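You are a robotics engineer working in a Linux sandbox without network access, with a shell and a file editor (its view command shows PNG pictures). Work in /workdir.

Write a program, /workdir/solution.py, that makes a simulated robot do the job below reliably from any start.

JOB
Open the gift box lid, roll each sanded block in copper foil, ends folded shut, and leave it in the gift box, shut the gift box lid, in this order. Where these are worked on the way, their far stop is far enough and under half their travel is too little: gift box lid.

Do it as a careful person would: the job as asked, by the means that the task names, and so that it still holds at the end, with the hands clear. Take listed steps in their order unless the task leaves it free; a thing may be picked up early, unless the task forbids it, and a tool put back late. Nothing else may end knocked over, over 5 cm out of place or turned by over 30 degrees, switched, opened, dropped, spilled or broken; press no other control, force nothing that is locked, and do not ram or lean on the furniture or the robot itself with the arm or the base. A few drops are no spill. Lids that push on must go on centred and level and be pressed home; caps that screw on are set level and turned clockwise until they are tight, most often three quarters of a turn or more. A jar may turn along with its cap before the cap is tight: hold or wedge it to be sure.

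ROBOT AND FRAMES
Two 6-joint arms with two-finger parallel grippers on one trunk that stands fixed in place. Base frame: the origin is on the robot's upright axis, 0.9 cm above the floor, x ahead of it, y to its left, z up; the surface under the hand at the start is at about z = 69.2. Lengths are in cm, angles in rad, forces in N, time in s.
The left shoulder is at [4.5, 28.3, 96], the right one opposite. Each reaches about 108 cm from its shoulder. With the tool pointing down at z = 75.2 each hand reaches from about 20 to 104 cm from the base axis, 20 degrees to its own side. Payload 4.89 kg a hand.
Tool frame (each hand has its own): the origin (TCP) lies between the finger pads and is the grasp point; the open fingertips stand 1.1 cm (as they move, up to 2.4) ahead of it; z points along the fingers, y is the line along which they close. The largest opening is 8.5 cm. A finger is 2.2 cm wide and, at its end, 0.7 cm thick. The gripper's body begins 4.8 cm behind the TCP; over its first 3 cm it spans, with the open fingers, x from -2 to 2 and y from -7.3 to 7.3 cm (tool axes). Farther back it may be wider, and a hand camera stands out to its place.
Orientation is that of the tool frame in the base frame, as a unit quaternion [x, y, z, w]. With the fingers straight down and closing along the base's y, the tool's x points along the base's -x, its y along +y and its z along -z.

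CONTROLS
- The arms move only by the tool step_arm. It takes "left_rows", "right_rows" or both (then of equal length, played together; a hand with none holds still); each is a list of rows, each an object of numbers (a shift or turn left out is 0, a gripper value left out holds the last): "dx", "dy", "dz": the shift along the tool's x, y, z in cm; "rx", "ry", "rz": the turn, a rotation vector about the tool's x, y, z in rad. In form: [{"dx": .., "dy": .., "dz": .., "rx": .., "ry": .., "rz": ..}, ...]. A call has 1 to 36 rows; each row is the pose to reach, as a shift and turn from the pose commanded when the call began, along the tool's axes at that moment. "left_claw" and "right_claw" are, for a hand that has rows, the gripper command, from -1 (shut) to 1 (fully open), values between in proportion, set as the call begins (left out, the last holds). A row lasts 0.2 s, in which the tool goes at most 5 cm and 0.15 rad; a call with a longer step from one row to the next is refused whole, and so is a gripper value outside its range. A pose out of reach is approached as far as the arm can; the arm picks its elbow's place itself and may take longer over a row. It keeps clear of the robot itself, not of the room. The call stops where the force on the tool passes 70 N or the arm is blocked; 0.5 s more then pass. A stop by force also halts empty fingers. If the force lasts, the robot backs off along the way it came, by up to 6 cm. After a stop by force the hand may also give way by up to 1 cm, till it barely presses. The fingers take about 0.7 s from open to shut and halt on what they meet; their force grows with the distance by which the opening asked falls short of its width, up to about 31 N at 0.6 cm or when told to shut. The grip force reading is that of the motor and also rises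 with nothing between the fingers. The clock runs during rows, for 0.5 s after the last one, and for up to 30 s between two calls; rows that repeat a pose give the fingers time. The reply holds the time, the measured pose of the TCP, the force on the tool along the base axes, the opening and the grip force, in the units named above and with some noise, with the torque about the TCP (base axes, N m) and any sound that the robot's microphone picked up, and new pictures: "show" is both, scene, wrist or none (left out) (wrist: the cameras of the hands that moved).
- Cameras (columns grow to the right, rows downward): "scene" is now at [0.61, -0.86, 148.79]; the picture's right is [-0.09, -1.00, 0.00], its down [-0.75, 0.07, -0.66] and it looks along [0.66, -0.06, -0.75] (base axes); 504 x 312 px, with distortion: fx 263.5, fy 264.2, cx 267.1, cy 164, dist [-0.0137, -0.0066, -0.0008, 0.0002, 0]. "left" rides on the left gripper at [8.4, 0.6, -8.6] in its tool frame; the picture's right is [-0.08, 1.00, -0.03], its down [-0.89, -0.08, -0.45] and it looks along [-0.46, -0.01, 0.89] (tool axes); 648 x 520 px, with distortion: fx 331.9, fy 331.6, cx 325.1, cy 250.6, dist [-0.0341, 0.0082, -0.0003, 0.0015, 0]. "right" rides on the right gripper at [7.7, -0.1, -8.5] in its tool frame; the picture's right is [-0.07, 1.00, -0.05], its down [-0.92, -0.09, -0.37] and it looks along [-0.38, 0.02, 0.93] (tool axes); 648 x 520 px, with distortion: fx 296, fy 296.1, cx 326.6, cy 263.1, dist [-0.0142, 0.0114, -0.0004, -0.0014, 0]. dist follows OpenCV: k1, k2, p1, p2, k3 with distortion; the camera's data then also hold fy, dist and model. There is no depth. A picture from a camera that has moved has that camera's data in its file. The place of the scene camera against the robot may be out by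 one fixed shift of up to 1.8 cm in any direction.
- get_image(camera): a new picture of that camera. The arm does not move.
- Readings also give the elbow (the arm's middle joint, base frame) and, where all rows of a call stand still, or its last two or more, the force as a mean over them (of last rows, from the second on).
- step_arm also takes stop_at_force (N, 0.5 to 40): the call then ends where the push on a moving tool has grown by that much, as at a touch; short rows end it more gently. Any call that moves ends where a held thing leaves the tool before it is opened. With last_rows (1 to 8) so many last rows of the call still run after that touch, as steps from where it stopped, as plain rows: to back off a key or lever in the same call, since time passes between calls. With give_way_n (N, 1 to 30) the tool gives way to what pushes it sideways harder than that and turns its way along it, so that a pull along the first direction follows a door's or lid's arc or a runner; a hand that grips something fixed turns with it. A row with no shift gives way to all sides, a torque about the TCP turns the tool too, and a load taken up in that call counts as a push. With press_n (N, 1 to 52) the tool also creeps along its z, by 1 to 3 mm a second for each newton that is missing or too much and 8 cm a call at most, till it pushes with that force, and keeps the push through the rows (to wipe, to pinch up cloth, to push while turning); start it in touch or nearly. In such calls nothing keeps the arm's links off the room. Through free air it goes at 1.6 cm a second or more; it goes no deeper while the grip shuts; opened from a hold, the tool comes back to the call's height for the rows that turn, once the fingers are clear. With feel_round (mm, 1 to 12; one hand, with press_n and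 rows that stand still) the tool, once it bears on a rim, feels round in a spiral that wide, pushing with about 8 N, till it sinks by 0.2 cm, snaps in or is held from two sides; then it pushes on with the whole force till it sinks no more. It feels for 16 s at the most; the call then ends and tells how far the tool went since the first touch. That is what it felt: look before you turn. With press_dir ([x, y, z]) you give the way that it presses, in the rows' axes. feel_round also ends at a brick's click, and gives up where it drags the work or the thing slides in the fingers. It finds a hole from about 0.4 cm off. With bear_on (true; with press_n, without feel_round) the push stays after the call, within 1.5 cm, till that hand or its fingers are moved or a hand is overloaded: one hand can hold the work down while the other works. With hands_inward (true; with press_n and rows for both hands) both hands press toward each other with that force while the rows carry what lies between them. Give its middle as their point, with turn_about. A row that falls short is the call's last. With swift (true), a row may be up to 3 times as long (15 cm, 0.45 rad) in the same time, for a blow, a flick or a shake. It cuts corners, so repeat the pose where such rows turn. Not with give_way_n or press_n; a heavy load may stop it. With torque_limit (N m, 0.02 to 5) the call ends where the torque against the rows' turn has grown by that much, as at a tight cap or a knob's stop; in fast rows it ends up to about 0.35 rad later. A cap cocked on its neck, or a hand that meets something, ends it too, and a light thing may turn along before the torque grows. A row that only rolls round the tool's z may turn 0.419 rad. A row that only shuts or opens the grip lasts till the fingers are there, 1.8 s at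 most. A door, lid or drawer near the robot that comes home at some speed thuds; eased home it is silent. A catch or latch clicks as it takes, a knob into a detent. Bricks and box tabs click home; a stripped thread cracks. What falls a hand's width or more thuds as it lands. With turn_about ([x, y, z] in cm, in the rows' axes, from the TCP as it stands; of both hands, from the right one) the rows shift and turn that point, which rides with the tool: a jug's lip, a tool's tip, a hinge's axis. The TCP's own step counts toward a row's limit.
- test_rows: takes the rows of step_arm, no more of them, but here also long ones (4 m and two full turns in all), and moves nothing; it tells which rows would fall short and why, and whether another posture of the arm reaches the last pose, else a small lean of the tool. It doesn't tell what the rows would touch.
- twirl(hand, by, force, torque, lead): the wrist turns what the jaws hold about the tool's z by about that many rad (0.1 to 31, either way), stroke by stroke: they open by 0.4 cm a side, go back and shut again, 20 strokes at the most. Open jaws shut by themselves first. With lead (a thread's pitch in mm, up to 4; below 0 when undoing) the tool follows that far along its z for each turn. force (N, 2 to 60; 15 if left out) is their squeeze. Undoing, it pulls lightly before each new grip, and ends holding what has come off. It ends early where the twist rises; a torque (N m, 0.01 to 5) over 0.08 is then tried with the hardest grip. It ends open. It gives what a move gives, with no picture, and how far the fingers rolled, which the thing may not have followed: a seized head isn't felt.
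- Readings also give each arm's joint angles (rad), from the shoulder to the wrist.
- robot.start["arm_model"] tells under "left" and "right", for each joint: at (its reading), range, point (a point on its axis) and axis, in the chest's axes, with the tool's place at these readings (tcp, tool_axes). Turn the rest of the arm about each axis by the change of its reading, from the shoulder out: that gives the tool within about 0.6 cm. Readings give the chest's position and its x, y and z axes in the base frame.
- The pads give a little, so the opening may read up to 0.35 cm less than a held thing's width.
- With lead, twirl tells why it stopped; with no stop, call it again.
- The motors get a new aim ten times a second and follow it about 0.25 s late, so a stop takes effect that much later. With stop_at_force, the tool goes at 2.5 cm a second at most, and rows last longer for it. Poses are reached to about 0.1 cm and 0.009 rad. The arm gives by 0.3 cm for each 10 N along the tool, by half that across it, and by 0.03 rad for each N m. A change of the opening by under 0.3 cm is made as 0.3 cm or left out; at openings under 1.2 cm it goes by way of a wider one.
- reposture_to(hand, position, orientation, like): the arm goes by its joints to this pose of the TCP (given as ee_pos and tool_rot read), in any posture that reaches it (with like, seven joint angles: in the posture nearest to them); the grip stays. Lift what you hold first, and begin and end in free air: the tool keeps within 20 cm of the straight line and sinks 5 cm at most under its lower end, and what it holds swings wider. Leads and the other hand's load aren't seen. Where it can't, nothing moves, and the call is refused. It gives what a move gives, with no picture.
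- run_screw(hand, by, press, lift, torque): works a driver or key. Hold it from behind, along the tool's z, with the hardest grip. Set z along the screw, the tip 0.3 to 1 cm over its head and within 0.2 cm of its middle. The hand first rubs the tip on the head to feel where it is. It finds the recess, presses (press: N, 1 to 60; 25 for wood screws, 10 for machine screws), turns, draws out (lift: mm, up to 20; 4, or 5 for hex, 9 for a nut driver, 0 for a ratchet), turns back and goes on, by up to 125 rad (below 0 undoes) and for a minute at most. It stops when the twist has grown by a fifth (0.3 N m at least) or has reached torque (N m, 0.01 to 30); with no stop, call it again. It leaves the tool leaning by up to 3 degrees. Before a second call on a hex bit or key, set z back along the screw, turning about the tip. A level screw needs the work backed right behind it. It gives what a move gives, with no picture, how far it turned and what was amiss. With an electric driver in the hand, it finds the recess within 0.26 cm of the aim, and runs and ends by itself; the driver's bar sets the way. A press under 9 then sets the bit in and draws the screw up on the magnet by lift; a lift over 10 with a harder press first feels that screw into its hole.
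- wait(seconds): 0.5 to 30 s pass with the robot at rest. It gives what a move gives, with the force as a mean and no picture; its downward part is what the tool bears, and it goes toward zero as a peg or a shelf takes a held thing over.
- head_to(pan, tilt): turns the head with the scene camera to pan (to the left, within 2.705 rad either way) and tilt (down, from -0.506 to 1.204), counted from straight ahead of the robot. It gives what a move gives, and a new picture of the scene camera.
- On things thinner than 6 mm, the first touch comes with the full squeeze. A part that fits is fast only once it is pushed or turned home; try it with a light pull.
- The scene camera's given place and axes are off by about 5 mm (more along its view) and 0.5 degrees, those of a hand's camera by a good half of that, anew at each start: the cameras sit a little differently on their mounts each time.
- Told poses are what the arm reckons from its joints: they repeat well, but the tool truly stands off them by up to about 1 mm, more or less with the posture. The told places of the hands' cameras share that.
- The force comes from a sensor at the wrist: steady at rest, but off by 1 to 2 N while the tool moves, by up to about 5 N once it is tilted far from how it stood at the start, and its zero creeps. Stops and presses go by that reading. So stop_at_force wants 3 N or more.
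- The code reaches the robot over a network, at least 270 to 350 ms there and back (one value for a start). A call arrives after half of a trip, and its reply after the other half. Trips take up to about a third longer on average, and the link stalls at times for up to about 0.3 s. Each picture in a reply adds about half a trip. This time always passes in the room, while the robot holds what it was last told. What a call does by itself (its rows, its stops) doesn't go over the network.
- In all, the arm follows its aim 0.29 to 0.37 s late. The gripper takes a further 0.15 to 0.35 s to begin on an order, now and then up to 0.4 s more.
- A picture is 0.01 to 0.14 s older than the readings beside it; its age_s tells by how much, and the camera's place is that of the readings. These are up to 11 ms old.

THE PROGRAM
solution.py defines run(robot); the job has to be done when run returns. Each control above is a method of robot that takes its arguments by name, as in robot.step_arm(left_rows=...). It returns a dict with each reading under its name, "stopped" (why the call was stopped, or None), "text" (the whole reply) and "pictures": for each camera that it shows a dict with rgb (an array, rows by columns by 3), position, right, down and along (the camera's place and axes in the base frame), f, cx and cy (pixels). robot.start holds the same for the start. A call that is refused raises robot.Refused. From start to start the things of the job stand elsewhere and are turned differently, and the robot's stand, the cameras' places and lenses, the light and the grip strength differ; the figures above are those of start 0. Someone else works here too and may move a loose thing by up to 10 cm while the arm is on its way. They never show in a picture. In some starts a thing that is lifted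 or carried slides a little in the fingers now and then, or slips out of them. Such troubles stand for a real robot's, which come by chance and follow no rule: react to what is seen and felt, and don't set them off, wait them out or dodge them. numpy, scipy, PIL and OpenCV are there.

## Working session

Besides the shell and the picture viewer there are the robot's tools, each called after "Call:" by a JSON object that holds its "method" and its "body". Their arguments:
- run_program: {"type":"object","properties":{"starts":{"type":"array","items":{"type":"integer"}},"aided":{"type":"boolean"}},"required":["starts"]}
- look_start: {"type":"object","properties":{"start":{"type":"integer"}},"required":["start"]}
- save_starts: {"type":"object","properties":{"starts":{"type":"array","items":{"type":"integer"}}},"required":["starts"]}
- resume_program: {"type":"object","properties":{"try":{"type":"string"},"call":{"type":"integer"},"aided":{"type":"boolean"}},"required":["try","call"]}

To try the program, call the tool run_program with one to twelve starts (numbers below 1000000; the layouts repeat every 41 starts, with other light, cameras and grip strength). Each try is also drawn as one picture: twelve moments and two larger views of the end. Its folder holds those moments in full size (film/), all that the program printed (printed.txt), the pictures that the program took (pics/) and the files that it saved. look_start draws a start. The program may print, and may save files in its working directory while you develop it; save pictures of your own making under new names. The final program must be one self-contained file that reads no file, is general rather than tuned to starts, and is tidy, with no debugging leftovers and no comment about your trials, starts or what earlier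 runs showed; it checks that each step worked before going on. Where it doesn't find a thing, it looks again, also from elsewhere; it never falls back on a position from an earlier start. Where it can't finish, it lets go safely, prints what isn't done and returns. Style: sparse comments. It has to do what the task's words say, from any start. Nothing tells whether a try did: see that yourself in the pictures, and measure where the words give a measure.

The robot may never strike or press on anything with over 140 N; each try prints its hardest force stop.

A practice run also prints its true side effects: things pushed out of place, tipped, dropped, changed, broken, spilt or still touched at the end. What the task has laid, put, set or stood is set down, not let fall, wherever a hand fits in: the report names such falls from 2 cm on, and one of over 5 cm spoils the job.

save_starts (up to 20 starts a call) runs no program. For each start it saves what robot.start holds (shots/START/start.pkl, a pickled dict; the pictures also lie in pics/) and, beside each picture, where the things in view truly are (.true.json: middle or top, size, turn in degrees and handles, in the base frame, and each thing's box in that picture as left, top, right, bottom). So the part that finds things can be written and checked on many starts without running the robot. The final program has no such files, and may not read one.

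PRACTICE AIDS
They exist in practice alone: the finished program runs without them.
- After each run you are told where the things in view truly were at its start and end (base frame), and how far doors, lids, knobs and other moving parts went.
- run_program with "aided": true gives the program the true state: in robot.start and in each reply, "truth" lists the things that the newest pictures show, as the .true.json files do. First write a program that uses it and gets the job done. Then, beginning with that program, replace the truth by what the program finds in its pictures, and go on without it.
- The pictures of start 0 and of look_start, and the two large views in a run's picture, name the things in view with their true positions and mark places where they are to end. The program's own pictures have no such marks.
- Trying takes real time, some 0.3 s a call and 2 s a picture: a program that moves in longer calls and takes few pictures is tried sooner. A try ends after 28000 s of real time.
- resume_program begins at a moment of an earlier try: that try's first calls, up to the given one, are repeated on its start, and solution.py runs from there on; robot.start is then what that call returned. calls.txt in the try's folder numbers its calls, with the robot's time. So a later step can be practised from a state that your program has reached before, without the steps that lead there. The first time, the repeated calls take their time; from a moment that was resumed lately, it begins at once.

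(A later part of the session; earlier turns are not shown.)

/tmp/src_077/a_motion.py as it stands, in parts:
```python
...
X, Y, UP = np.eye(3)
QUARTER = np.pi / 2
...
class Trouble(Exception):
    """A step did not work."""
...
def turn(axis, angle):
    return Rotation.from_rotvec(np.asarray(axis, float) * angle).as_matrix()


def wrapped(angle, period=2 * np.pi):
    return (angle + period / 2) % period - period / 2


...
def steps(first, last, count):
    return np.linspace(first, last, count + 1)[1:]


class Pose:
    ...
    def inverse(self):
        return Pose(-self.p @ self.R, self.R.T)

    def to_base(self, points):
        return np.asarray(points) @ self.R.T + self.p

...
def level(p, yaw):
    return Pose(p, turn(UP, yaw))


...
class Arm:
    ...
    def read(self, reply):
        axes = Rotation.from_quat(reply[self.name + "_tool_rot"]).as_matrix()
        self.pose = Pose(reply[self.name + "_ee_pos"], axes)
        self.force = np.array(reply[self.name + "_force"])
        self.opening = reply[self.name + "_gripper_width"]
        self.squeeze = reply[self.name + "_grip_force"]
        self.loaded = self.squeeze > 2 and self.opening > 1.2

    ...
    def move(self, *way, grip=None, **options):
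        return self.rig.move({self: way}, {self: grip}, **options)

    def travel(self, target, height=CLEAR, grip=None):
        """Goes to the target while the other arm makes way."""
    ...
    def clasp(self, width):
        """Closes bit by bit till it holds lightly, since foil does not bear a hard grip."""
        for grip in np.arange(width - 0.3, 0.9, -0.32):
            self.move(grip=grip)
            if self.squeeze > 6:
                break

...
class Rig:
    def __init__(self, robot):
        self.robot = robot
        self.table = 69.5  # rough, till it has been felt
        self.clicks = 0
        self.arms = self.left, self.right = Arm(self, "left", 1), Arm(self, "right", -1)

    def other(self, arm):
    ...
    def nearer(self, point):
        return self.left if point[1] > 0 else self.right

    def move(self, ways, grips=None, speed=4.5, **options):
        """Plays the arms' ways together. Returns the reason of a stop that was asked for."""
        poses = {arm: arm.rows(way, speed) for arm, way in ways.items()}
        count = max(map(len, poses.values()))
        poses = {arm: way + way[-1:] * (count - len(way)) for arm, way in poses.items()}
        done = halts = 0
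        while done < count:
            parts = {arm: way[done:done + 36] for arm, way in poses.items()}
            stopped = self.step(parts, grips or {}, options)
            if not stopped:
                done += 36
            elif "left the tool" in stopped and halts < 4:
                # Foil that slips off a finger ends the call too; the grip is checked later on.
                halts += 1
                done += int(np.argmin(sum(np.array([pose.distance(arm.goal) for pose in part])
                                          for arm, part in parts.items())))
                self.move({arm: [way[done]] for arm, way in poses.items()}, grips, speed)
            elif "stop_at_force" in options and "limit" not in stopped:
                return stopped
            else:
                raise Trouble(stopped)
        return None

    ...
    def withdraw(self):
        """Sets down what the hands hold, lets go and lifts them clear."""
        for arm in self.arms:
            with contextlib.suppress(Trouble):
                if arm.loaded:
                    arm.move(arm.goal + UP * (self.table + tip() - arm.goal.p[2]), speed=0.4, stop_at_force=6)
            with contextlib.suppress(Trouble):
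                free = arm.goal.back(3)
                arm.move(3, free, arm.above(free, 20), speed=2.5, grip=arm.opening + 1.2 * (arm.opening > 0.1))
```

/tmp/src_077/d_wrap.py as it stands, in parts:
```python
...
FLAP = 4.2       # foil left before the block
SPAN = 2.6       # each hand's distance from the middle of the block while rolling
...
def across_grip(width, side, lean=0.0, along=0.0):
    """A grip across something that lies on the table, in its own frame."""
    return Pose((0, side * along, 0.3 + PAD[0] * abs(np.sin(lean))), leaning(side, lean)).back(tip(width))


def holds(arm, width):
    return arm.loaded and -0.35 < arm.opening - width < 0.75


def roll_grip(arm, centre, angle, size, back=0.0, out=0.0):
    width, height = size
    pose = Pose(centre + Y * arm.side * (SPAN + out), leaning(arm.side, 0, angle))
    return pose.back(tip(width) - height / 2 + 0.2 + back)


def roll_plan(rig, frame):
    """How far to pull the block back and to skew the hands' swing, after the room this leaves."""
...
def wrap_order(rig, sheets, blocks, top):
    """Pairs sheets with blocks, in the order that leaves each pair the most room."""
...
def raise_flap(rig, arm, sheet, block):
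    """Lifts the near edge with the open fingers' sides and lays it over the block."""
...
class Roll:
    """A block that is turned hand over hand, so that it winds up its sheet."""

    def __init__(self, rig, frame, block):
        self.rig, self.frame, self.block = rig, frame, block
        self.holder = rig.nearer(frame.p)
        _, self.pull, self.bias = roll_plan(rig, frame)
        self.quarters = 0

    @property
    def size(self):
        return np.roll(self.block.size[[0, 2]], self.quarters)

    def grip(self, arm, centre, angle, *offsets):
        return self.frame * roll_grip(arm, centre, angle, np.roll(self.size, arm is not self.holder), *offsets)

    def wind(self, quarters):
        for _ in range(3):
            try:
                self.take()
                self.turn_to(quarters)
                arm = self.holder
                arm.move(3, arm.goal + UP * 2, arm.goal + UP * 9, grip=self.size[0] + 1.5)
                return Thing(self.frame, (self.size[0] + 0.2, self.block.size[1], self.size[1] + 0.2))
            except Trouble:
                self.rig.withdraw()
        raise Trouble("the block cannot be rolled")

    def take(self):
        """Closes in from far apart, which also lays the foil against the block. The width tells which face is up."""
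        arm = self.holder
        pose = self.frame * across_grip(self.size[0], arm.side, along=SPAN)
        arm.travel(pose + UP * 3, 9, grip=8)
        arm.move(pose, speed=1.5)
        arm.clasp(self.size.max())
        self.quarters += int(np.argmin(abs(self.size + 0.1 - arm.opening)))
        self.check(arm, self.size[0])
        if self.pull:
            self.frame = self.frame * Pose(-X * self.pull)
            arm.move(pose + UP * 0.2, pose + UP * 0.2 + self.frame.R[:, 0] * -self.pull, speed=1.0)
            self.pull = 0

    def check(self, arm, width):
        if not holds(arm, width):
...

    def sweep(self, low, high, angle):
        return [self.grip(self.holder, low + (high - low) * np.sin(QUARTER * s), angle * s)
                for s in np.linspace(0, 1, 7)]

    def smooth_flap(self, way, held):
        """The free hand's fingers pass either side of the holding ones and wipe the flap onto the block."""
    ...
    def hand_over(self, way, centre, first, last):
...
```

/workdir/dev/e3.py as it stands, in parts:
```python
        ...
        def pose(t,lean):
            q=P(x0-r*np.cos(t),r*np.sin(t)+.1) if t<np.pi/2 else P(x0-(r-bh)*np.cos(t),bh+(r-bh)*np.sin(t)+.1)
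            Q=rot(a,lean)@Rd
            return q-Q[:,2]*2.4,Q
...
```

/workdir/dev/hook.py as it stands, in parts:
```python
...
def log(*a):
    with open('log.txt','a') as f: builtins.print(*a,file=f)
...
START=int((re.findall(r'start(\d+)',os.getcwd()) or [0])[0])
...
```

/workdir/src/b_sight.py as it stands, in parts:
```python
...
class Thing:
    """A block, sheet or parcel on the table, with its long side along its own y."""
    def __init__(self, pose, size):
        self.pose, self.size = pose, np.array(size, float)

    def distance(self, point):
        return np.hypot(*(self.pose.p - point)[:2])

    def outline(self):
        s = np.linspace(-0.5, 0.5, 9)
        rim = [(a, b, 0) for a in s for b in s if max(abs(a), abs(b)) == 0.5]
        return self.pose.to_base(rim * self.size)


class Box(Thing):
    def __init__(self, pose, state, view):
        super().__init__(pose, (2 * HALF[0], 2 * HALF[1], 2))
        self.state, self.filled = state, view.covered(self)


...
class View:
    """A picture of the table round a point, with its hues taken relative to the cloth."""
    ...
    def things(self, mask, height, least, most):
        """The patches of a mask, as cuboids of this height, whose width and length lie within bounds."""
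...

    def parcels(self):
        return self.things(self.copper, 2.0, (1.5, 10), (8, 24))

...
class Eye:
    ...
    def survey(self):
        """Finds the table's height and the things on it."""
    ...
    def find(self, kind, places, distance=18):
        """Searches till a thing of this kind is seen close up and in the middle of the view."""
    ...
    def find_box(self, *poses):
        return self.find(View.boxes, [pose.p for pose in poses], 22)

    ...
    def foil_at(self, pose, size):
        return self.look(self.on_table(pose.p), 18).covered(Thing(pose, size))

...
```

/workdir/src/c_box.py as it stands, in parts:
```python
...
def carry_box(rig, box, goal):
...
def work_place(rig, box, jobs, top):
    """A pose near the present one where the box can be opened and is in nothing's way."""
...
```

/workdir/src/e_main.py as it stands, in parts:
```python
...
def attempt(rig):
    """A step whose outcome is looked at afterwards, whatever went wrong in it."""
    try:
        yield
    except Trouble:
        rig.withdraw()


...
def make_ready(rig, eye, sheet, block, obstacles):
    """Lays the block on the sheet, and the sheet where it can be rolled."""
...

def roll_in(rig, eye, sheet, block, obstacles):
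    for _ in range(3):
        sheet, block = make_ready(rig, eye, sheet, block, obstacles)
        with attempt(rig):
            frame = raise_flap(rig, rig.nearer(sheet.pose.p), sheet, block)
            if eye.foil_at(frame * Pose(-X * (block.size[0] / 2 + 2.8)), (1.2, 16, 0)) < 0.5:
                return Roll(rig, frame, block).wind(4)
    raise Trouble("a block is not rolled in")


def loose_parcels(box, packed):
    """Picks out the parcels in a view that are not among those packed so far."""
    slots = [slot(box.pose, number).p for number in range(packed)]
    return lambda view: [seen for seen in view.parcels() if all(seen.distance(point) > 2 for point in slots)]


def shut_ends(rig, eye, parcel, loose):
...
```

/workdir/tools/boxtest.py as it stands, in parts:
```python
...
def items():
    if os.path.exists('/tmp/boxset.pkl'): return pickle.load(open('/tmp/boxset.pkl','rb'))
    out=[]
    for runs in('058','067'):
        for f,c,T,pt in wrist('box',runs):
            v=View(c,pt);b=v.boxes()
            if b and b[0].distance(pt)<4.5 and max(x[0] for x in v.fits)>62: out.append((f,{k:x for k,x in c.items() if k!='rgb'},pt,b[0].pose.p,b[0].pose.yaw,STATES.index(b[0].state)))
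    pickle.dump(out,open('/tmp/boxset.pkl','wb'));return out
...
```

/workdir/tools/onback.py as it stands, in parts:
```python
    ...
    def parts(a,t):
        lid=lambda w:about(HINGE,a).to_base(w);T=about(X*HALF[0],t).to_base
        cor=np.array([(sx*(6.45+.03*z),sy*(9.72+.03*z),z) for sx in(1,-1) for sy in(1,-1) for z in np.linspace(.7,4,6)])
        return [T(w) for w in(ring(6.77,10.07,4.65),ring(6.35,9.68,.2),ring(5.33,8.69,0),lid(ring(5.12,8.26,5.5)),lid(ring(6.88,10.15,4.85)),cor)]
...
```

Call:
{"method": "resume_program", "body": {"try": "077_start4920", "call": 91, "aided": true}}

```text
start 4920: the program ran to its end; ended at 258 s after 7 calls; force stops 0; side effects: roll foil is still touched; picture: runs/079_start4920/film.png
truly, at the start (base frame, cm): gift box lid middle [76.0, 5.0, 74.6], turned to -0.0 degrees (shut 0.0, open 175.0); gift box top [76.0, 5.0, 69.5], turned -114.0 degrees; copper foil sheet middle [56.7, 9.3, 69.3], its own corners [[49.5, 19.8, 69.5], [47.0, 1.0, 69.5], [63.8, -1.3, 69.5], [66.4, 17.5, 69.5]], 100% lying open; copper foil sheet middle [53.7, -13.5, 69.3], its own corners [[46.6, -3.0, 69.5], [44.0, -21.8, 69.5], [60.8, -24.1, 69.5], [63.4, -5.3, 69.5]], 100% lying open; sanded block middle [73.4, 21.9, 70.2], turned -164.0 degrees; sanded block middle [78.4, -16.5, 70.2], turned -68.0 degrees
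truly, at the end (base frame, cm): gift box lid middle [89.9, 4.8, 73.9], turned to 175.0 degrees (shut 0.0, open 175.0); gift box top [76.0, 4.9, 69.5], turned -91.0 degrees; copper foil sheet middle [56.7, 9.4, 70.7], its own corners [[58.3, 17.4, 69.3], [54.6, 0.7, 71.1], [60.9, -0.8, 69.6], [63.7, 18.0, 69.6]], 56% lying open; copper foil sheet middle [53.7, -13.5, 69.3], its own corners [[46.6, -3.0, 69.5], [44.0, -21.8, 69.5], [60.8, -24.1, 69.5], [63.4, -5.3, 69.5]], 100% lying open; sanded block middle [54.8, 9.4, 70.8], turned -96.0 degrees; sanded block middle [78.4, -16.5, 70.2], turned -68.0 degrees; gift box middle [75.8, 5.0, 71.6], turned -91.0 degrees
truly, parts that move: gift box lid turns from 0 (shut) to 175 (open) degrees: -0 at the start, -0 to 175 on the way, 175 at the end
248.8 r w1.85 g15.2 f[1.4, 1.0, -0.2] None {((55.0, 9.5, 72.2), -97.0, 125)}
[55.92, 6.73, 73.67] [54.42, 12.22, 73.79]
250.0 r w1.45 g0.0 f[1.3, 1.0, 0.2] None {((54.8, 9.4, 70.8), -96.0, 43)}
251.3 r w1.45 g0.0 f[1.6, 1.1, 0.3] None {((54.8, 9.4, 70.8), -96.0, 43)}
252.6 r w1.45 g0.0 f[1.4, 1.0, 0.1] None {((54.8, 9.4, 70.8), -96.0, 43)}
253.8 r w1.45 g0.1 f[1.3, 1.2, 0.3] None {((54.8, 9.4, 70.8), -96.0, 43)}
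255.1 r w1.45 g0.0 f[1.5, 1.1, 0.2] None {((54.8, 9.4, 70.8), -96.0, 43)}
256.5 r w1.45 g0.1 f[1.3, 1.1, 0.2] None {((54.8, 9.4, 70.8), -96.0, 43)}
257.8 r w1.45 g0.0 f[1.4, 1.0, 0.2] None {((54.8, 9.4, 70.8), -96.0, 43)}
```

```bash
cd /workdir && python3 - <<'E'
p='src/a_motion.py';s=open(p).read()
s=s.replace("        self.clicks = 0\n","        self.clicks = 0\n        self.carrier = None  # a hand whose loss of its load ends any move\n")
s=s.replace('''            stopped = self.step(parts, grips or {}, options)
            if not stopped:
''','''            stopped = self.step(parts, grips or {}, options)
            if self.carrier and not self.carrier.loaded:
                raise Trouble("the block has slipped out")
            if not stopped:
''')
s=s.replace('''lets go and lifts them clear."""
''','''lets go and lifts them clear."""
        self.carrier = None
''')
s=s.replace("grip=arm.opening + 1.2 * (arm.opening > 0.1))","grip=arm.opening + 1.2 * (0.1 < arm.opening < 4.5))")
open(p,'w').write(s)

p='src/b_sight.py';s=open(p).read()
s=s.replace('''    def parcels(self):
''','''    def rolls(self):
        """Partly wrapped blocks, with the foil that still lies before them."""
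        return self.things(self.copper, 0.6, (2, 15), (16, 24))

    def parcels(self):
''')
open(p,'w').write(s)

p='src/d_wrap.py';s=open(p).read()
a=s.index("    def __init__(self, rig, frame, block):");b=s.index("    def sweep(self")
s=s[:a]+'''    def __init__(self, rig, frame, block):
        _, pull, self.bias = roll_plan(rig, frame)
        self.rig, self.frame, self.block = rig, frame * Pose(-X * pull), block
        self.holder = rig.nearer(frame.p)
        self.quarters = 0

    @property
    def size(self):
        return np.roll(self.block.size[[0, 2]], self.quarters)

    def grip(self, arm, centre, angle, *offsets):
        return self.frame * roll_grip(arm, centre, angle, np.roll(self.size, arm is not self.holder), *offsets)

    def wind(self, place, quarters):
        """Takes the block at this place, where about so many quarter turns are done, and completes the turn."""
        self.take(place, quarters)
        self.turn_to(4)
        arm, self.rig.carrier = self.holder, None
        arm.move(3, arm.goal + UP * 2, arm.goal + UP * 9, grip=self.size[0] + 1.5)
        return Thing(self.frame, (self.size[0] + 0.2, self.block.size[1], self.size[1] + 0.2))

    def take(self, place, quarters):
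        """Closes in from far apart, which also lays the foil against the block. The width tells which face is up."""
        arm, sides = self.holder, self.block.size[[0, 2]]
        grip = across_grip(sides[0], arm.side, along=SPAN)
        arm.travel(place * grip + UP * 3, 9, grip=8)
        if arm.move(place * grip, speed=0.5, stop_at_force=20) and arm.pose.distance(place * grip) > 0.7:
            raise Trouble("a finger lands on the block")
        arm.clasp(sides.max())
        odd = int(np.argmin(abs(sides + 0.1 - arm.opening)))
        self.quarters = odd + 2 * round((min(quarters, 3.5) - odd) / 2)
        self.check(arm, self.size[0])
        if place.distance(self.frame) > 0.1:
            arm.move(place * grip + UP * 0.2, self.frame * grip + UP * 0.2, speed=1.0)

    def check(self, arm, width):
        if not holds(arm, width):
            raise Trouble("the block is not in the hand")
        self.rig.carrier = arm

    def turn_to(self, quarters):
        """Between two hand-overs the block dips to the table, which creases the foil."""
        first, last = self.bias - QUARTER / 2, self.bias + QUARTER / 2
        way = []
        while self.quarters < quarters:
            early, fresh = self.quarters < 2, not way
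            low, high = UP * (self.size[1] / 2 + 0.35), np.array([1.2, 0, 3.4 if early else 2.5])
            way += self.sweep(low, high, last)[1:]
            if early and fresh:
                self.smooth_flap(way, self.frame * Pose(high, turn(Y, first)))
                way = []
            self.hand_over(way, high, first, last)
            low = UP * (self.size[1] / 2 + 0.35)
            if early:
                way = [self.grip(self.holder, high, angle) for angle in steps(first, 0, 7)]
                way += [self.grip(self.holder, low + (high - low) * s, 0) for s in (0.6, 0.25, 0)]
            else:
                way = self.sweep(low, high, first)[::-1]
        self.holder.move(*way)
        self.check(self.holder, self.size[0])

'''+s[b:]
open(p,'w').write(s)

p='src/e_main.py';s=open(p).read()
a=s.index('def roll_in(');b=s.index('def loose_parcels(')
s=s[:a]+'''def start_roll(rig, eye, sheet, block, obstacles):
    for _ in range(3):
        sheet, block = make_ready(rig, eye, sheet, block, obstacles)
        frame = None
        with attempt(rig):
            frame = raise_flap(rig, rig.nearer(sheet.pose.p), sheet, block)
        if frame and eye.foil_at(frame * Pose(-X * (block.size[0] / 2 + 2.8)), (1.2, 16, 0)) < 0.5:
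            return frame, block
    raise Trouble("the edge of a sheet does not come up")


def roll_in(rig, eye, sheet, block, obstacles):
    place, block = start_roll(rig, eye, sheet, block, obstacles)
    roll, quarters = Roll(rig, place, block), 0
    side = block.size[[0, 2]].mean()
    for _ in range(5):
        with attempt(rig):
            return roll.wind(place, quarters)
        # After a slip, the foil's outline shows where the block lies and how much is still to be wound.
        seen = eye.find(View.rolls, [roll.frame.to_base(X * 3)])
        place = seen.pose * Pose(X * (side + 1.2 - seen.size[0]) / 2)
        quarters = (sheet.size[0] - FLAP - seen.size[0]) / side
    raise Trouble("a block cannot be rolled")


'''+s[b:]
open(p,'w').write(s)
E
cat > dev/t_slip.py <<'E'
# fault injection: the carrier lets go once at a chosen call/row of the roll
CASES=dict(zip([0,1,2,9,10,12,15,33,36,40,4,37],[(0,.6),(1,.5),(3,.5),(7,0),(5,.5),(6,.15),(6,.85),(4,0),(8,.5),(9,.15),(10,0),(11,.5)]))
CASE=CASES.get(START,(99,0));NC=[0]
_st2=Rig.step
def step(s,parts,grips,options):
    if not s.carrier: return _st2(s,parts,grips,options)
    NC[0]+=1
    if NC[0]-1!=CASE[0]: return _st2(s,parts,grips,options)
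    k=int(CASE[1]*len(next(iter(parts.values()))));c=s.carrier;g=c.grip
    if k: _st2(s,{a:p[:k] for a,p in parts.items()},grips,options)
    _st2(s,{c:[c.goal]*4},{c:c.opening+.9},{});_st2(s,{c:[c.goal]},{c:g},{});log('SEE DROP',CASE,c.loaded)
    return 'the held thing left the tool' if k else _st2(s,parts,grips,options)
Rig.step=step
_take=Roll.take
def take(s,place,q):
    try: _take(s,place,q)
    finally: o=s.frame.inverse()*place;log('SEE take',np.round(o.p[:2],1),round(o.yaw,2),'q',round(q,1),s.quarters,'w',s.holder.opening)
Roll.take=take
def _run(robot):
    rig=Rig(robot);eye=Eye(rig)
    sheets,blocks,box=eye.survey();jobs=wrap_order(rig,sheets,blocks,eye.top)
    place=work_place(rig,box.pose,jobs,eye.top)
    if box.distance(place.p)>1 or abs(wrapped(place.yaw-box.pose.yaw,np.pi))>.3:
        carry_box(rig,box.pose,level(place.p,box.pose.yaw+wrapped(place.yaw-box.pose.yaw,np.pi)));box=eye.find_box(place)
    sheet,block,_=jobs[0]
    parcel=roll_in(rig,eye,sheet,block,np.vstack([t.outline() for t in(box,*jobs[1][:2])]))
    shut_ends(rig,eye,parcel,loose_parcels(box,0))
E
tools/build.sh; python3 tools/dry.py 0 7 24 | cut -c1-150; tools/build.sh dev/hook.py dev/spy.py dev/t_slip.py; cat tools/tubes.py
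```

```text
0 [55. -2.] -0.14 769 carry[76.  5.]-0.4>[76.  5.]-0.2 {}
7 [63.  5.] -0.01 773 carry[86. -3.]-1.0>[86. -1.]0.0 {}
24 [40.  4.] -0.17 811 carry[60. -2.]-0.5>[68. -2.]-0.2 slide10 slide12 {'box_hand_over': -0.3}
{'pic': 28, 'feel_table': 9, 'look': 128, 'carry_box': 16, 'open_lid': 17, 'undo_catch': 32, 'lay_down': 19, 'pick_up': 44, 'set_down': 41, 'raise_fla
# tubes.py NNN [tags] : rectified crops, one row per start
import sys;sys.path.insert(0,'/workdir/tools')
from data import *
tags=(sys.argv[2] if len(sys.argv)>2 else 'flap,tube').split(',');rows={}
for tag in tags:
    for f,c,T,pt in wrist(tag,sys.argv[1]):
        v=View(c,pt);G=grid(pt+UP*2,12,.125)[56:137][::-1,::-1]
        im=np.dstack([v.sample(c['rgb'][...,k],G) for k in(2,1,0)]);im=np.ascontiguousarray((255*(im/np.percentile(im,97)).clip(0,1)**.7).astype(np.uint8))
        cv2.putText(im,f[9:].split('_')[0],(2,10),0,.35,(255,0,0));rows.setdefault(f.split('/')[0],[]).append((f,im))
R=[[i for _,i in sorted(r,key=lambda a:a[0])][:10] for _,r in sorted(rows.items())];n=max(map(len,R))
cv2.imwrite('/tmp/m.png',np.vstack([np.hstack(r+[r[0]*0]*(n-len(r))) for r in R]))
```

Call:
{"method": "run_program", "body": {"starts": [0,1,2,9,10,12,15,33,36,40,4,37], "aided": true}}

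```text
start 0: the program ran to its end; ended at 330 s after 132 calls; force stops 0; side effects: none; picture: runs/080_start0/film.png
truly, at the start (base frame, cm): gift box lid middle [76.0, 5.0, 74.6], turned to -0.0 degrees (shut 0.0, open 175.0); gift box top [76.0, 4.9, 69.5], turned -114.0 degrees; copper foil sheet middle [56.7, 9.2, 69.3], its own corners [[49.6, 19.8, 69.5], [47.0, 1.0, 69.5], [63.8, -1.3, 69.5], [66.4, 17.5, 69.5]], 100% lying open; copper foil sheet middle [53.7, -13.6, 69.3], its own corners [[46.6, -3.0, 69.5], [44.0, -21.8, 69.5], [60.8, -24.1, 69.5], [63.4, -5.3, 69.5]], 100% lying open; sanded block middle [73.4, 21.9, 70.2], turned -164.0 degrees; sanded block middle [78.4, -16.5, 70.2], turned -68.0 degrees; gift box middle [75.9, 5.0, 71.6], turned -114.0 degrees
truly, at the end (base frame, cm): gift box lid middle [75.9, 4.9, 74.6], turned to -0.0 degrees (shut 0.0, open 175.0); gift box top [76.0, 4.9, 69.5], turned -90.0 degrees; copper foil sheet middle [54.1, 9.3, 70.3], its own corners [[55.7, 17.2, 69.7], [54.4, 3.2, 70.8], [53.4, 0.7, 69.6], [56.3, 17.1, 69.3]], 15% lying open; copper foil sheet middle [53.7, -13.6, 69.3], its own corners [[46.6, -3.0, 69.5], [44.0, -21.8, 69.5], [60.8, -24.1, 69.5], [63.4, -5.3, 69.5]], 100% lying open; sanded block middle [78.4, -16.5, 70.2], turned -68.0 degrees; gift box middle [75.8, 4.9, 71.6], turned -90.0 degrees
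truly, parts that move: gift box lid turns from 0 (shut) to 175 (open) degrees: -0 at the start, -0 to -0 on the way, -0 at the end

start 1: the program ran to its end; ended at 325 s after 131 calls; force stops 0; side effects: none; picture: runs/080_start1/film.png
truly, at the start (base frame, cm): gift box lid middle [79.0, 1.0, 75.8], turned to -0.0 degrees (shut 0.0, open 175.0); gift box top [78.9, 1.1, 70.7], turned 47.0 degrees; copper foil sheet middle [55.3, 16.1, 70.5], its own corners [[47.8, 26.4, 70.7], [46.0, 7.4, 70.7], [62.8, 5.8, 70.7], [64.7, 24.7, 70.7]], 100% lying open; copper foil sheet middle [53.1, -6.8, 70.5], its own corners [[45.6, 3.5, 70.7], [43.8, -15.4, 70.7], [60.6, -17.1, 70.7], [62.5, 1.8, 70.7]], 100% lying open; sanded block middle [68.3, 28.1, 71.3], turned -20.0 degrees; sanded block middle [79.8, -19.8, 71.3], turned -154.0 degrees
truly, at the end (base frame, cm): gift box lid middle [79.0, 1.1, 75.8], turned to -0.0 degrees (shut 0.0, open 175.0); gift box top [78.9, 1.1, 70.7], turned 90.0 degrees; copper foil sheet middle [52.4, 16.9, 71.5], its own corners [[53.5, 22.6, 70.5], [51.8, 9.2, 71.6], [51.4, 8.4, 70.7], [52.9, 25.1, 70.6]], 16% lying open; copper foil sheet middle [53.1, -6.8, 70.5], its own corners [[45.6, 3.5, 70.7], [43.8, -15.4, 70.7], [60.6, -17.1, 70.7], [62.5, 1.8, 70.7]], 100% lying open; sanded block middle [79.8, -19.8, 71.3], turned -154.0 degrees; gift box middle [79.1, 1.1, 72.8], turned 90.0 degrees
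truly, parts that move: gift box lid turns from 0 (shut) to 175 (open) degrees: -0 at the start, -0 to -0 on the way, -0 at the end

start 2: the program ran to its end; ended at 328 s after 128 calls; force stops 0; side effects: none; picture: runs/080_start2/film.png
truly, at the start (base frame, cm): gift box lid middle [70.9, 21.3, 75.9], turned to -0.0 degrees (shut 0.0, open 175.0); gift box top [71.0, 21.3, 70.8], turned -85.0 degrees; copper foil sheet middle [51.2, 23.8, 70.6], its own corners [[41.0, 31.4, 70.8], [44.9, 12.8, 70.8], [61.5, 16.2, 70.8], [57.6, 34.8, 70.8]], 100% lying open; copper foil sheet middle [55.9, 1.3, 70.6], its own corners [[45.7, 8.9, 70.8], [49.5, -9.7, 70.8], [66.2, -6.3, 70.8], [62.3, 12.3, 70.8]], 100% lying open; sanded block middle [65.4, 43.2, 71.4], turned -91.0 degrees; sanded block middle [72.4, -8.8, 71.4], turned -176.0 degrees
truly, at the end (base frame, cm): gift box lid middle [70.9, 21.3, 75.9], turned to -0.0 degrees (shut 0.0, open 175.0); gift box top [71.0, 21.3, 70.8], turned -85.0 degrees; copper foil sheet middle [51.2, 23.8, 70.6], its own corners [[41.0, 31.4, 70.8], [44.9, 12.8, 70.8], [61.5, 16.2, 70.8], [57.6, 34.8, 70.8]], 100% lying open; copper foil sheet middle [53.2, 0.7, 71.6], its own corners [[52.0, 7.7, 71.0], [55.5, -4.7, 71.8], [54.7, -7.3, 70.6], [52.1, 8.4, 70.5]], 14% lying open; sanded block middle [65.4, 43.2, 71.4], turned -91.0 degrees; gift box middle [70.8, 21.3, 72.9], turned -85.0 degrees
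truly, parts that move: gift box lid turns from 0 (shut) to 175 (open) degrees: -0 at the start, -0 to -0 on the way, -0 at the end

start 9: the program ran to its end; ended at 428 s after 171 calls; force stops 0; side effects: none; picture: runs/080_start9/film.png
truly, at the start (base frame, cm): gift box lid middle [75.5, 20.4, 75.9], turned to -0.0 degrees (shut 0.0, open 175.0); gift box top [75.6, 20.4, 70.8], turned -68.0 degrees; copper foil sheet middle [54.2, 21.9, 70.6], its own corners [[44.2, 29.7, 70.8], [47.6, 11.0, 70.8], [64.3, 14.1, 70.8], [60.9, 32.8, 70.8]], 100% lying open; copper foil sheet middle [58.4, -0.7, 70.6], its own corners [[48.3, 7.1, 70.8], [51.7, -11.6, 70.8], [68.4, -8.6, 70.8], [65.0, 10.1, 70.8]], 100% lying open; sanded block middle [53.8, 35.5, 71.5], turned -3.0 degrees; sanded block middle [77.7, -3.5, 71.5], turned 34.0 degrees; gift box middle [75.4, 20.3, 72.9], turned -68.0 degrees
truly, at the end (base frame, cm): gift box lid middle [75.4, 20.4, 75.9], turned to -0.0 degrees (shut 0.0, open 175.0); copper foil sheet middle [54.2, 21.9, 70.6], its own corners [[44.2, 29.7, 70.8], [47.6, 11.0, 70.8], [64.3, 14.1, 70.8], [60.9, 32.8, 70.8]], 100% lying open; copper foil sheet middle [56.0, -0.8, 71.9], its own corners [[56.1, 5.6, 72.9], [54.7, -7.9, 71.3], [60.5, -5.5, 73.1], [52.7, 4.8, 73.4]], 21% lying open; sanded block middle [53.8, 35.5, 71.5], turned -3.0 degrees; sanded block middle [55.9, -0.8, 71.7], turned -80.0 degrees
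truly, parts that move: gift box lid turns from 0 (shut) to 175 (open) degrees: -0 at the start, -0 to -0 on the way, -0 at the end
Some wood still shows at one end of a parcel.

start 10: the program ran to its end; ended at 388 s after 146 calls; force stops 0; side effects: none; picture: runs/080_start10/film.png
truly, at the start (base frame, cm): gift box lid middle [72.3, 15.7, 75.1], turned to -0.0 degrees (shut 0.0, open 175.0); gift box top [72.4, 15.7, 70.0], turned -115.0 degrees; copper foil sheet middle [47.3, 26.9, 69.8], its own corners [[36.7, 34.0, 70.0], [41.5, 15.6, 70.0], [57.9, 19.8, 70.0], [53.2, 38.2, 70.0]], 100% lying open; copper foil sheet middle [53.1, 4.6, 69.8], its own corners [[42.5, 11.7, 70.0], [47.2, -6.7, 70.0], [63.7, -2.5, 70.0], [59.0, 15.9, 70.0]], 100% lying open; sanded block middle [73.1, 31.2, 70.6], turned 11.0 degrees; sanded block middle [69.7, -6.7, 70.6], turned 39.0 degrees; gift box middle [72.2, 15.8, 72.1], turned -115.0 degrees
truly, at the end (base frame, cm): gift box lid middle [74.3, 13.7, 75.1], turned to -0.0 degrees (shut 0.0, open 175.0); gift box top [74.4, 13.7, 70.0], turned -90.0 degrees; copper foil sheet middle [47.3, 26.9, 69.8], its own corners [[36.7, 34.0, 70.0], [41.5, 15.6, 70.0], [57.9, 19.8, 70.0], [53.2, 38.2, 70.0]], 100% lying open; copper foil sheet middle [51.7, 3.8, 70.7], its own corners [[48.0, 10.4, 70.8], [55.3, -0.8, 71.0], [52.9, -2.5, 72.1], [51.2, 10.1, 69.8]], 26% lying open; sanded block middle [73.1, 31.2, 70.6], turned 11.0 degrees; gift box middle [74.2, 13.7, 72.1], turned -90.0 degrees
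truly, parts that move: gift box lid turns from 0 (shut) to 175 (open) degrees: -0 at the start, -0 to -0 on the way, -0 at the end

start 12: the program ran to its end; ended at 352 s after 138 calls; force stops 0; side effects: none; picture: runs/080_start12/film.png
truly, at the start (base frame, cm): gift box lid middle [72.8, 9.7, 75.7], turned to -0.0 degrees (shut 0.0, open 175.0); gift box top [72.9, 9.6, 70.7], turned -96.0 degrees; copper foil sheet middle [51.3, 19.0, 70.4], its own corners [[41.6, 27.2, 70.7], [44.2, 8.4, 70.7], [61.0, 10.7, 70.7], [58.4, 29.5, 70.7]], 100% lying open; copper foil sheet middle [54.4, -3.8, 70.4], its own corners [[44.8, 4.5, 70.7], [47.3, -14.4, 70.7], [64.1, -12.1, 70.7], [61.6, 6.7, 70.7]], 100% lying open; sanded block middle [58.2, 38.9, 71.3], turned -159.0 degrees; sanded block middle [76.4, -12.3, 71.3], turned -163.0 degrees
truly, at the end (base frame, cm): gift box lid middle [74.8, 9.7, 75.7], turned to -0.0 degrees (shut 0.0, open 175.0); gift box top [74.9, 9.7, 70.7], turned -96.0 degrees; copper foil sheet middle [51.3, 19.0, 70.4], its own corners [[41.6, 27.2, 70.7], [44.2, 8.4, 70.7], [61.0, 10.7, 70.7], [58.4, 29.5, 70.7]], 100% lying open; copper foil sheet middle [51.8, -4.1, 71.4], its own corners [[50.9, 2.6, 70.8], [52.5, -8.0, 70.5], [52.8, -10.7, 70.6], [50.3, 3.6, 70.7]], 19% lying open; sanded block middle [58.2, 38.9, 71.3], turned -159.0 degrees; sanded block middle [52.0, -4.1, 71.6], turned -82.0 degrees; gift box middle [74.7, 9.7, 72.7], turned -96.0 degrees
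truly, parts that move: gift box lid turns from 0 (shut) to 175 (open) degrees: -0 at the start, -0 to -0 on the way, -0 at the end

start 15: the program ran to its end; ended at 371 s after 141 calls; force stops 0; side effects: none; picture: runs/080_start15/film.png
truly, at the start (base frame, cm): gift box lid middle [75.9, -12.0, 74.6], turned to -0.0 degrees (shut 0.0, open 175.0); gift box top [76.0, -12.0, 69.6], turned -73.0 degrees; copper foil sheet middle [53.0, 7.3, 69.3], its own corners [[45.6, 17.7, 69.6], [43.5, -1.2, 69.6], [60.3, -3.1, 69.6], [62.5, 15.8, 69.6]], 100% lying open; copper foil sheet middle [50.4, -15.5, 69.3], its own corners [[43.1, -5.1, 69.6], [41.0, -24.0, 69.6], [57.8, -25.9, 69.6], [59.9, -7.1, 69.6]], 100% lying open; sanded block middle [77.0, 10.3, 70.1], turned 163.0 degrees; sanded block middle [68.1, -26.6, 70.1], turned 140.0 degrees; gift box middle [75.8, -12.0, 71.6], turned -73.0 degrees
truly, at the end (base frame, cm): gift box lid middle [75.9, -9.9, 74.6], turned to -0.0 degrees (shut 0.0, open 175.0); copper foil sheet middle [50.0, 7.5, 70.2], its own corners [[50.8, 13.4, 69.4], [50.8, 1.3, 71.0], [49.7, -0.8, 69.3], [51.8, 16.0, 69.5]], 14% lying open; copper foil sheet middle [50.4, -15.5, 69.3], its own corners [[43.1, -5.1, 69.6], [41.0, -24.0, 69.6], [57.8, -25.9, 69.6], [59.9, -7.1, 69.6]], 100% lying open; sanded block middle [68.1, -26.6, 70.1], turned 140.0 degrees; gift box middle [75.8, -9.9, 71.6], turned -89.0 degrees
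truly, parts that move: gift box lid turns from 0 (shut) to 175 (open) degrees: -0 at the start, -0 to -0 on the way, -0 at the end

start 33: the program ran to its end; ended at 336 s after 139 calls; force stops 0; side effects: none; picture: runs/080_start33/film.png
truly, at the start (base frame, cm): gift box lid middle [77.2, -18.9, 75.7], turned to -0.0 degrees (shut 0.0, open 175.0); gift box top [77.2, -18.9, 70.6], turned 110.0 degrees; copper foil sheet middle [57.4, 7.7, 70.4], its own corners [[51.5, 19.0, 70.6], [46.9, 0.5, 70.6], [63.4, -3.5, 70.6], [67.9, 15.0, 70.6]], 100% lying open; copper foil sheet middle [52.0, -14.6, 70.4], its own corners [[46.0, -3.4, 70.6], [41.5, -21.8, 70.6], [58.0, -25.9, 70.6], [62.5, -7.4, 70.6]], 100% lying open; sanded block middle [81.8, 7.0, 71.2], turned 54.0 degrees; sanded block middle [68.6, -33.0, 71.2], turned -37.0 degrees
truly, at the end (base frame, cm): gift box lid middle [77.3, -16.9, 75.7], turned to -0.0 degrees (shut 0.0, open 175.0); gift box top [77.2, -16.9, 70.6], turned 90.0 degrees; copper foil sheet middle [56.8, 7.7, 71.1], its own corners [[58.6, 15.3, 71.3], [55.3, 1.6, 70.8], [55.2, 0.2, 71.7], [60.0, 14.6, 70.3]], 19% lying open; copper foil sheet middle [52.0, -14.6, 70.4], its own corners [[46.0, -3.4, 70.6], [41.5, -21.8, 70.6], [58.0, -25.9, 70.6], [62.5, -7.4, 70.6]], 100% lying open; sanded block middle [68.6, -33.0, 71.2], turned -37.0 degrees; gift box middle [77.4, -16.9, 72.6], turned 90.0 degrees
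truly, parts that move: gift box lid turns from 0 (shut) to 175 (open) degrees: -0 at the start, -0 to -0 on the way, -0 at the end

start 36: the program ran to its end; ended at 450 s after 193 calls; force stops 0; side effects: none; picture: runs/080_start36/film.png
truly, at the start (base frame, cm): gift box lid middle [74.5, 7.4, 75.8], turned to -0.0 degrees (shut 0.0, open 175.0); gift box top [74.6, 7.3, 70.7], turned -115.0 degrees; copper foil sheet middle [51.4, 11.0, 70.4], its own corners [[42.7, 20.4, 70.7], [43.1, 1.4, 70.7], [60.0, 1.6, 70.7], [59.7, 20.6, 70.7]], 100% lying open; copper foil sheet middle [51.8, -12.0, 70.4], its own corners [[43.2, -2.6, 70.7], [43.5, -21.6, 70.7], [60.4, -21.4, 70.7], [60.1, -2.4, 70.7]], 100% lying open; sanded block middle [60.2, 28.1, 71.2], turned 154.0 degrees; sanded block middle [74.4, -24.6, 71.2], turned 32.0 degrees
truly, at the end (base frame, cm): gift box lid middle [74.5, 7.4, 75.8], turned to -0.0 degrees (shut 0.0, open 175.0); gift box top [74.6, 7.4, 70.7], turned -90.0 degrees; copper foil sheet middle [51.4, 11.0, 70.4], its own corners [[42.8, 20.4, 70.7], [43.1, 1.4, 70.7], [60.0, 1.6, 70.7], [59.7, 20.6, 70.7]], 100% lying open; copper foil sheet middle [49.6, -13.3, 71.5], its own corners [[49.6, -6.1, 71.1], [49.3, -15.1, 72.7], [49.3, -19.5, 71.6], [47.5, -7.1, 72.6]], 19% lying open; sanded block middle [60.2, 28.1, 71.2], turned 154.0 degrees; sanded block middle [49.3, -13.4, 71.5], turned -87.0 degrees; gift box middle [74.4, 7.4, 72.7], turned -90.0 degrees
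truly, parts that move: gift box lid turns from 0 (shut) to 175 (open) degrees: -0 at the start, -0 to -0 on the way, -0 at the end
Some wood still shows at one end of a parcel.

start 40: the program ran to its end; ended at 276 s after 119 calls; force stops 0; side effects: none; picture: runs/080_start40/film.png
truly, at the start (base frame, cm): gift box lid middle [77.7, 13.5, 75.1], turned to -0.0 degrees (shut 0.0, open 175.0); gift box top [77.8, 13.5, 70.0], turned -100.0 degrees; copper foil sheet middle [53.6, 28.0, 69.7], its own corners [[43.6, 35.8, 70.0], [47.0, 17.1, 70.0], [63.6, 20.2, 70.0], [60.2, 38.9, 70.0]], 100% lying open; copper foil sheet middle [57.8, 5.4, 69.7], its own corners [[47.7, 13.2, 70.0], [51.1, -5.5, 70.0], [67.8, -2.5, 70.0], [64.4, 16.2, 70.0]], 100% lying open; sanded block middle [75.8, 34.4, 70.6], turned 23.0 degrees; sanded block middle [78.6, -5.6, 70.6], turned -26.0 degrees; gift box middle [77.6, 13.5, 72.0], turned -100.0 degrees
truly, at the end (base frame, cm): gift box lid middle [77.7, 13.5, 75.1], turned to -0.0 degrees (shut 0.0, open 175.0); gift box top [77.8, 13.5, 70.0], turned -100.0 degrees; copper foil sheet middle [53.6, 28.0, 69.7], its own corners [[43.6, 35.8, 70.0], [46.9, 17.1, 70.0], [63.6, 20.2, 70.0], [60.2, 38.9, 70.0]], 100% lying open; copper foil sheet middle [55.5, 5.1, 70.8], its own corners [[54.0, 11.3, 71.5], [56.1, -1.2, 70.7], [56.5, -2.4, 73.0], [54.7, 12.4, 69.8]], 17% lying open; sanded block middle [75.8, 34.4, 70.6], turned 23.0 degrees; sanded block middle [55.3, 5.2, 70.8], turned 101.0 degrees; gift box middle [77.6, 13.5, 72.0], turned -100.0 degrees
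truly, parts that move: gift box lid turns from 0 (shut) to 175 (open) degrees: -0 at the start, -0 to -0 on the way, -0 at the end

start 4: the program ran to its end; ended at 335 s after 136 calls; force stops 0; side effects: none; picture: runs/080_start4/film.png
truly, at the start (base frame, cm): gift box lid middle [87.2, 4.2, 75.5], turned to -0.0 degrees (shut 0.0, open 175.0); gift box top [87.3, 4.1, 70.4], turned -137.0 degrees; copper foil sheet middle [57.5, 11.1, 70.2], its own corners [[48.7, 20.3, 70.4], [49.4, 1.3, 70.4], [66.3, 1.9, 70.4], [65.7, 20.9, 70.4]], 100% lying open; copper foil sheet middle [58.3, -11.9, 70.2], its own corners [[49.5, -2.7, 70.4], [50.1, -21.7, 70.4], [67.1, -21.1, 70.4], [66.5, -2.1, 70.4]], 100% lying open; sanded block middle [71.2, 23.3, 71.0], turned 109.0 degrees; sanded block middle [73.6, -19.3, 71.0], turned -28.0 degrees
truly, at the end (base frame, cm): gift box lid middle [87.0, 4.0, 75.5], turned to -0.0 degrees (shut 0.0, open 175.0); gift box top [87.1, 4.0, 70.4], turned -90.0 degrees; copper foil sheet middle [57.5, 11.1, 70.2], its own corners [[48.7, 20.3, 70.4], [49.4, 1.3, 70.4], [66.3, 1.9, 70.4], [65.7, 20.9, 70.4]], 100% lying open; copper foil sheet middle [55.6, -11.6, 71.1], its own corners [[56.6, -5.2, 71.0], [55.8, -17.9, 70.6], [56.1, -20.1, 70.5], [55.7, -4.1, 70.2]], 16% lying open; sanded block middle [71.2, 23.3, 71.0], turned 109.0 degrees; sanded block middle [55.8, -11.3, 71.1], turned 92.0 degrees; gift box middle [86.9, 4.0, 72.5], turned -90.0 degrees
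truly, parts that move: gift box lid turns from 0 (shut) to 175 (open) degrees: -0 at the start, -0 to -0 on the way, -0 at the end

start 37: the program ran to its end; ended at 363 s after 151 calls; force stops 0; side effects: none; picture: runs/080_start37/film.png
truly, at the start (base frame, cm): gift box lid middle [91.0, 22.9, 75.3], turned to -0.0 degrees (shut 0.0, open 175.0); gift box top [90.9, 22.9, 70.2], turned 60.0 degrees; copper foil sheet middle [57.0, 23.3, 70.0], its own corners [[46.9, 31.0, 70.2], [50.5, 12.3, 70.2], [67.2, 15.6, 70.2], [63.5, 34.2, 70.2]], 100% lying open; copper foil sheet middle [61.5, 0.7, 70.0], its own corners [[51.4, 8.4, 70.2], [55.0, -10.2, 70.2], [71.7, -7.0, 70.2], [68.0, 11.7, 70.2]], 100% lying open; sanded block middle [72.0, 42.5, 70.8], turned -166.0 degrees; sanded block middle [77.4, -11.1, 70.8], turned -106.0 degrees
truly, at the end (base frame, cm): gift box lid middle [84.9, 18.9, 75.3], turned to -0.0 degrees (shut 0.0, open 175.0); gift box top [84.8, 18.9, 70.2], turned 90.0 degrees; copper foil sheet middle [57.0, 23.3, 70.0], its own corners [[46.9, 31.0, 70.2], [50.6, 12.3, 70.2], [67.2, 15.6, 70.2], [63.5, 34.2, 70.2]], 100% lying open; copper foil sheet middle [58.9, 0.5, 70.9], its own corners [[57.7, 7.8, 70.6], [60.5, -6.3, 70.1], [60.5, -7.3, 70.0], [57.4, 8.4, 70.0]], 15% lying open; sanded block middle [72.0, 42.5, 70.8], turned -166.0 degrees; sanded block middle [59.2, 0.1, 71.0], turned 101.0 degrees; gift box middle [85.0, 18.9, 72.3], turned 90.0 degrees
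truly, parts that move: gift box lid turns from 0 (shut) to 175 (open) degrees: -0 at the start, -0 to -0 on the way, -0 at the end
```

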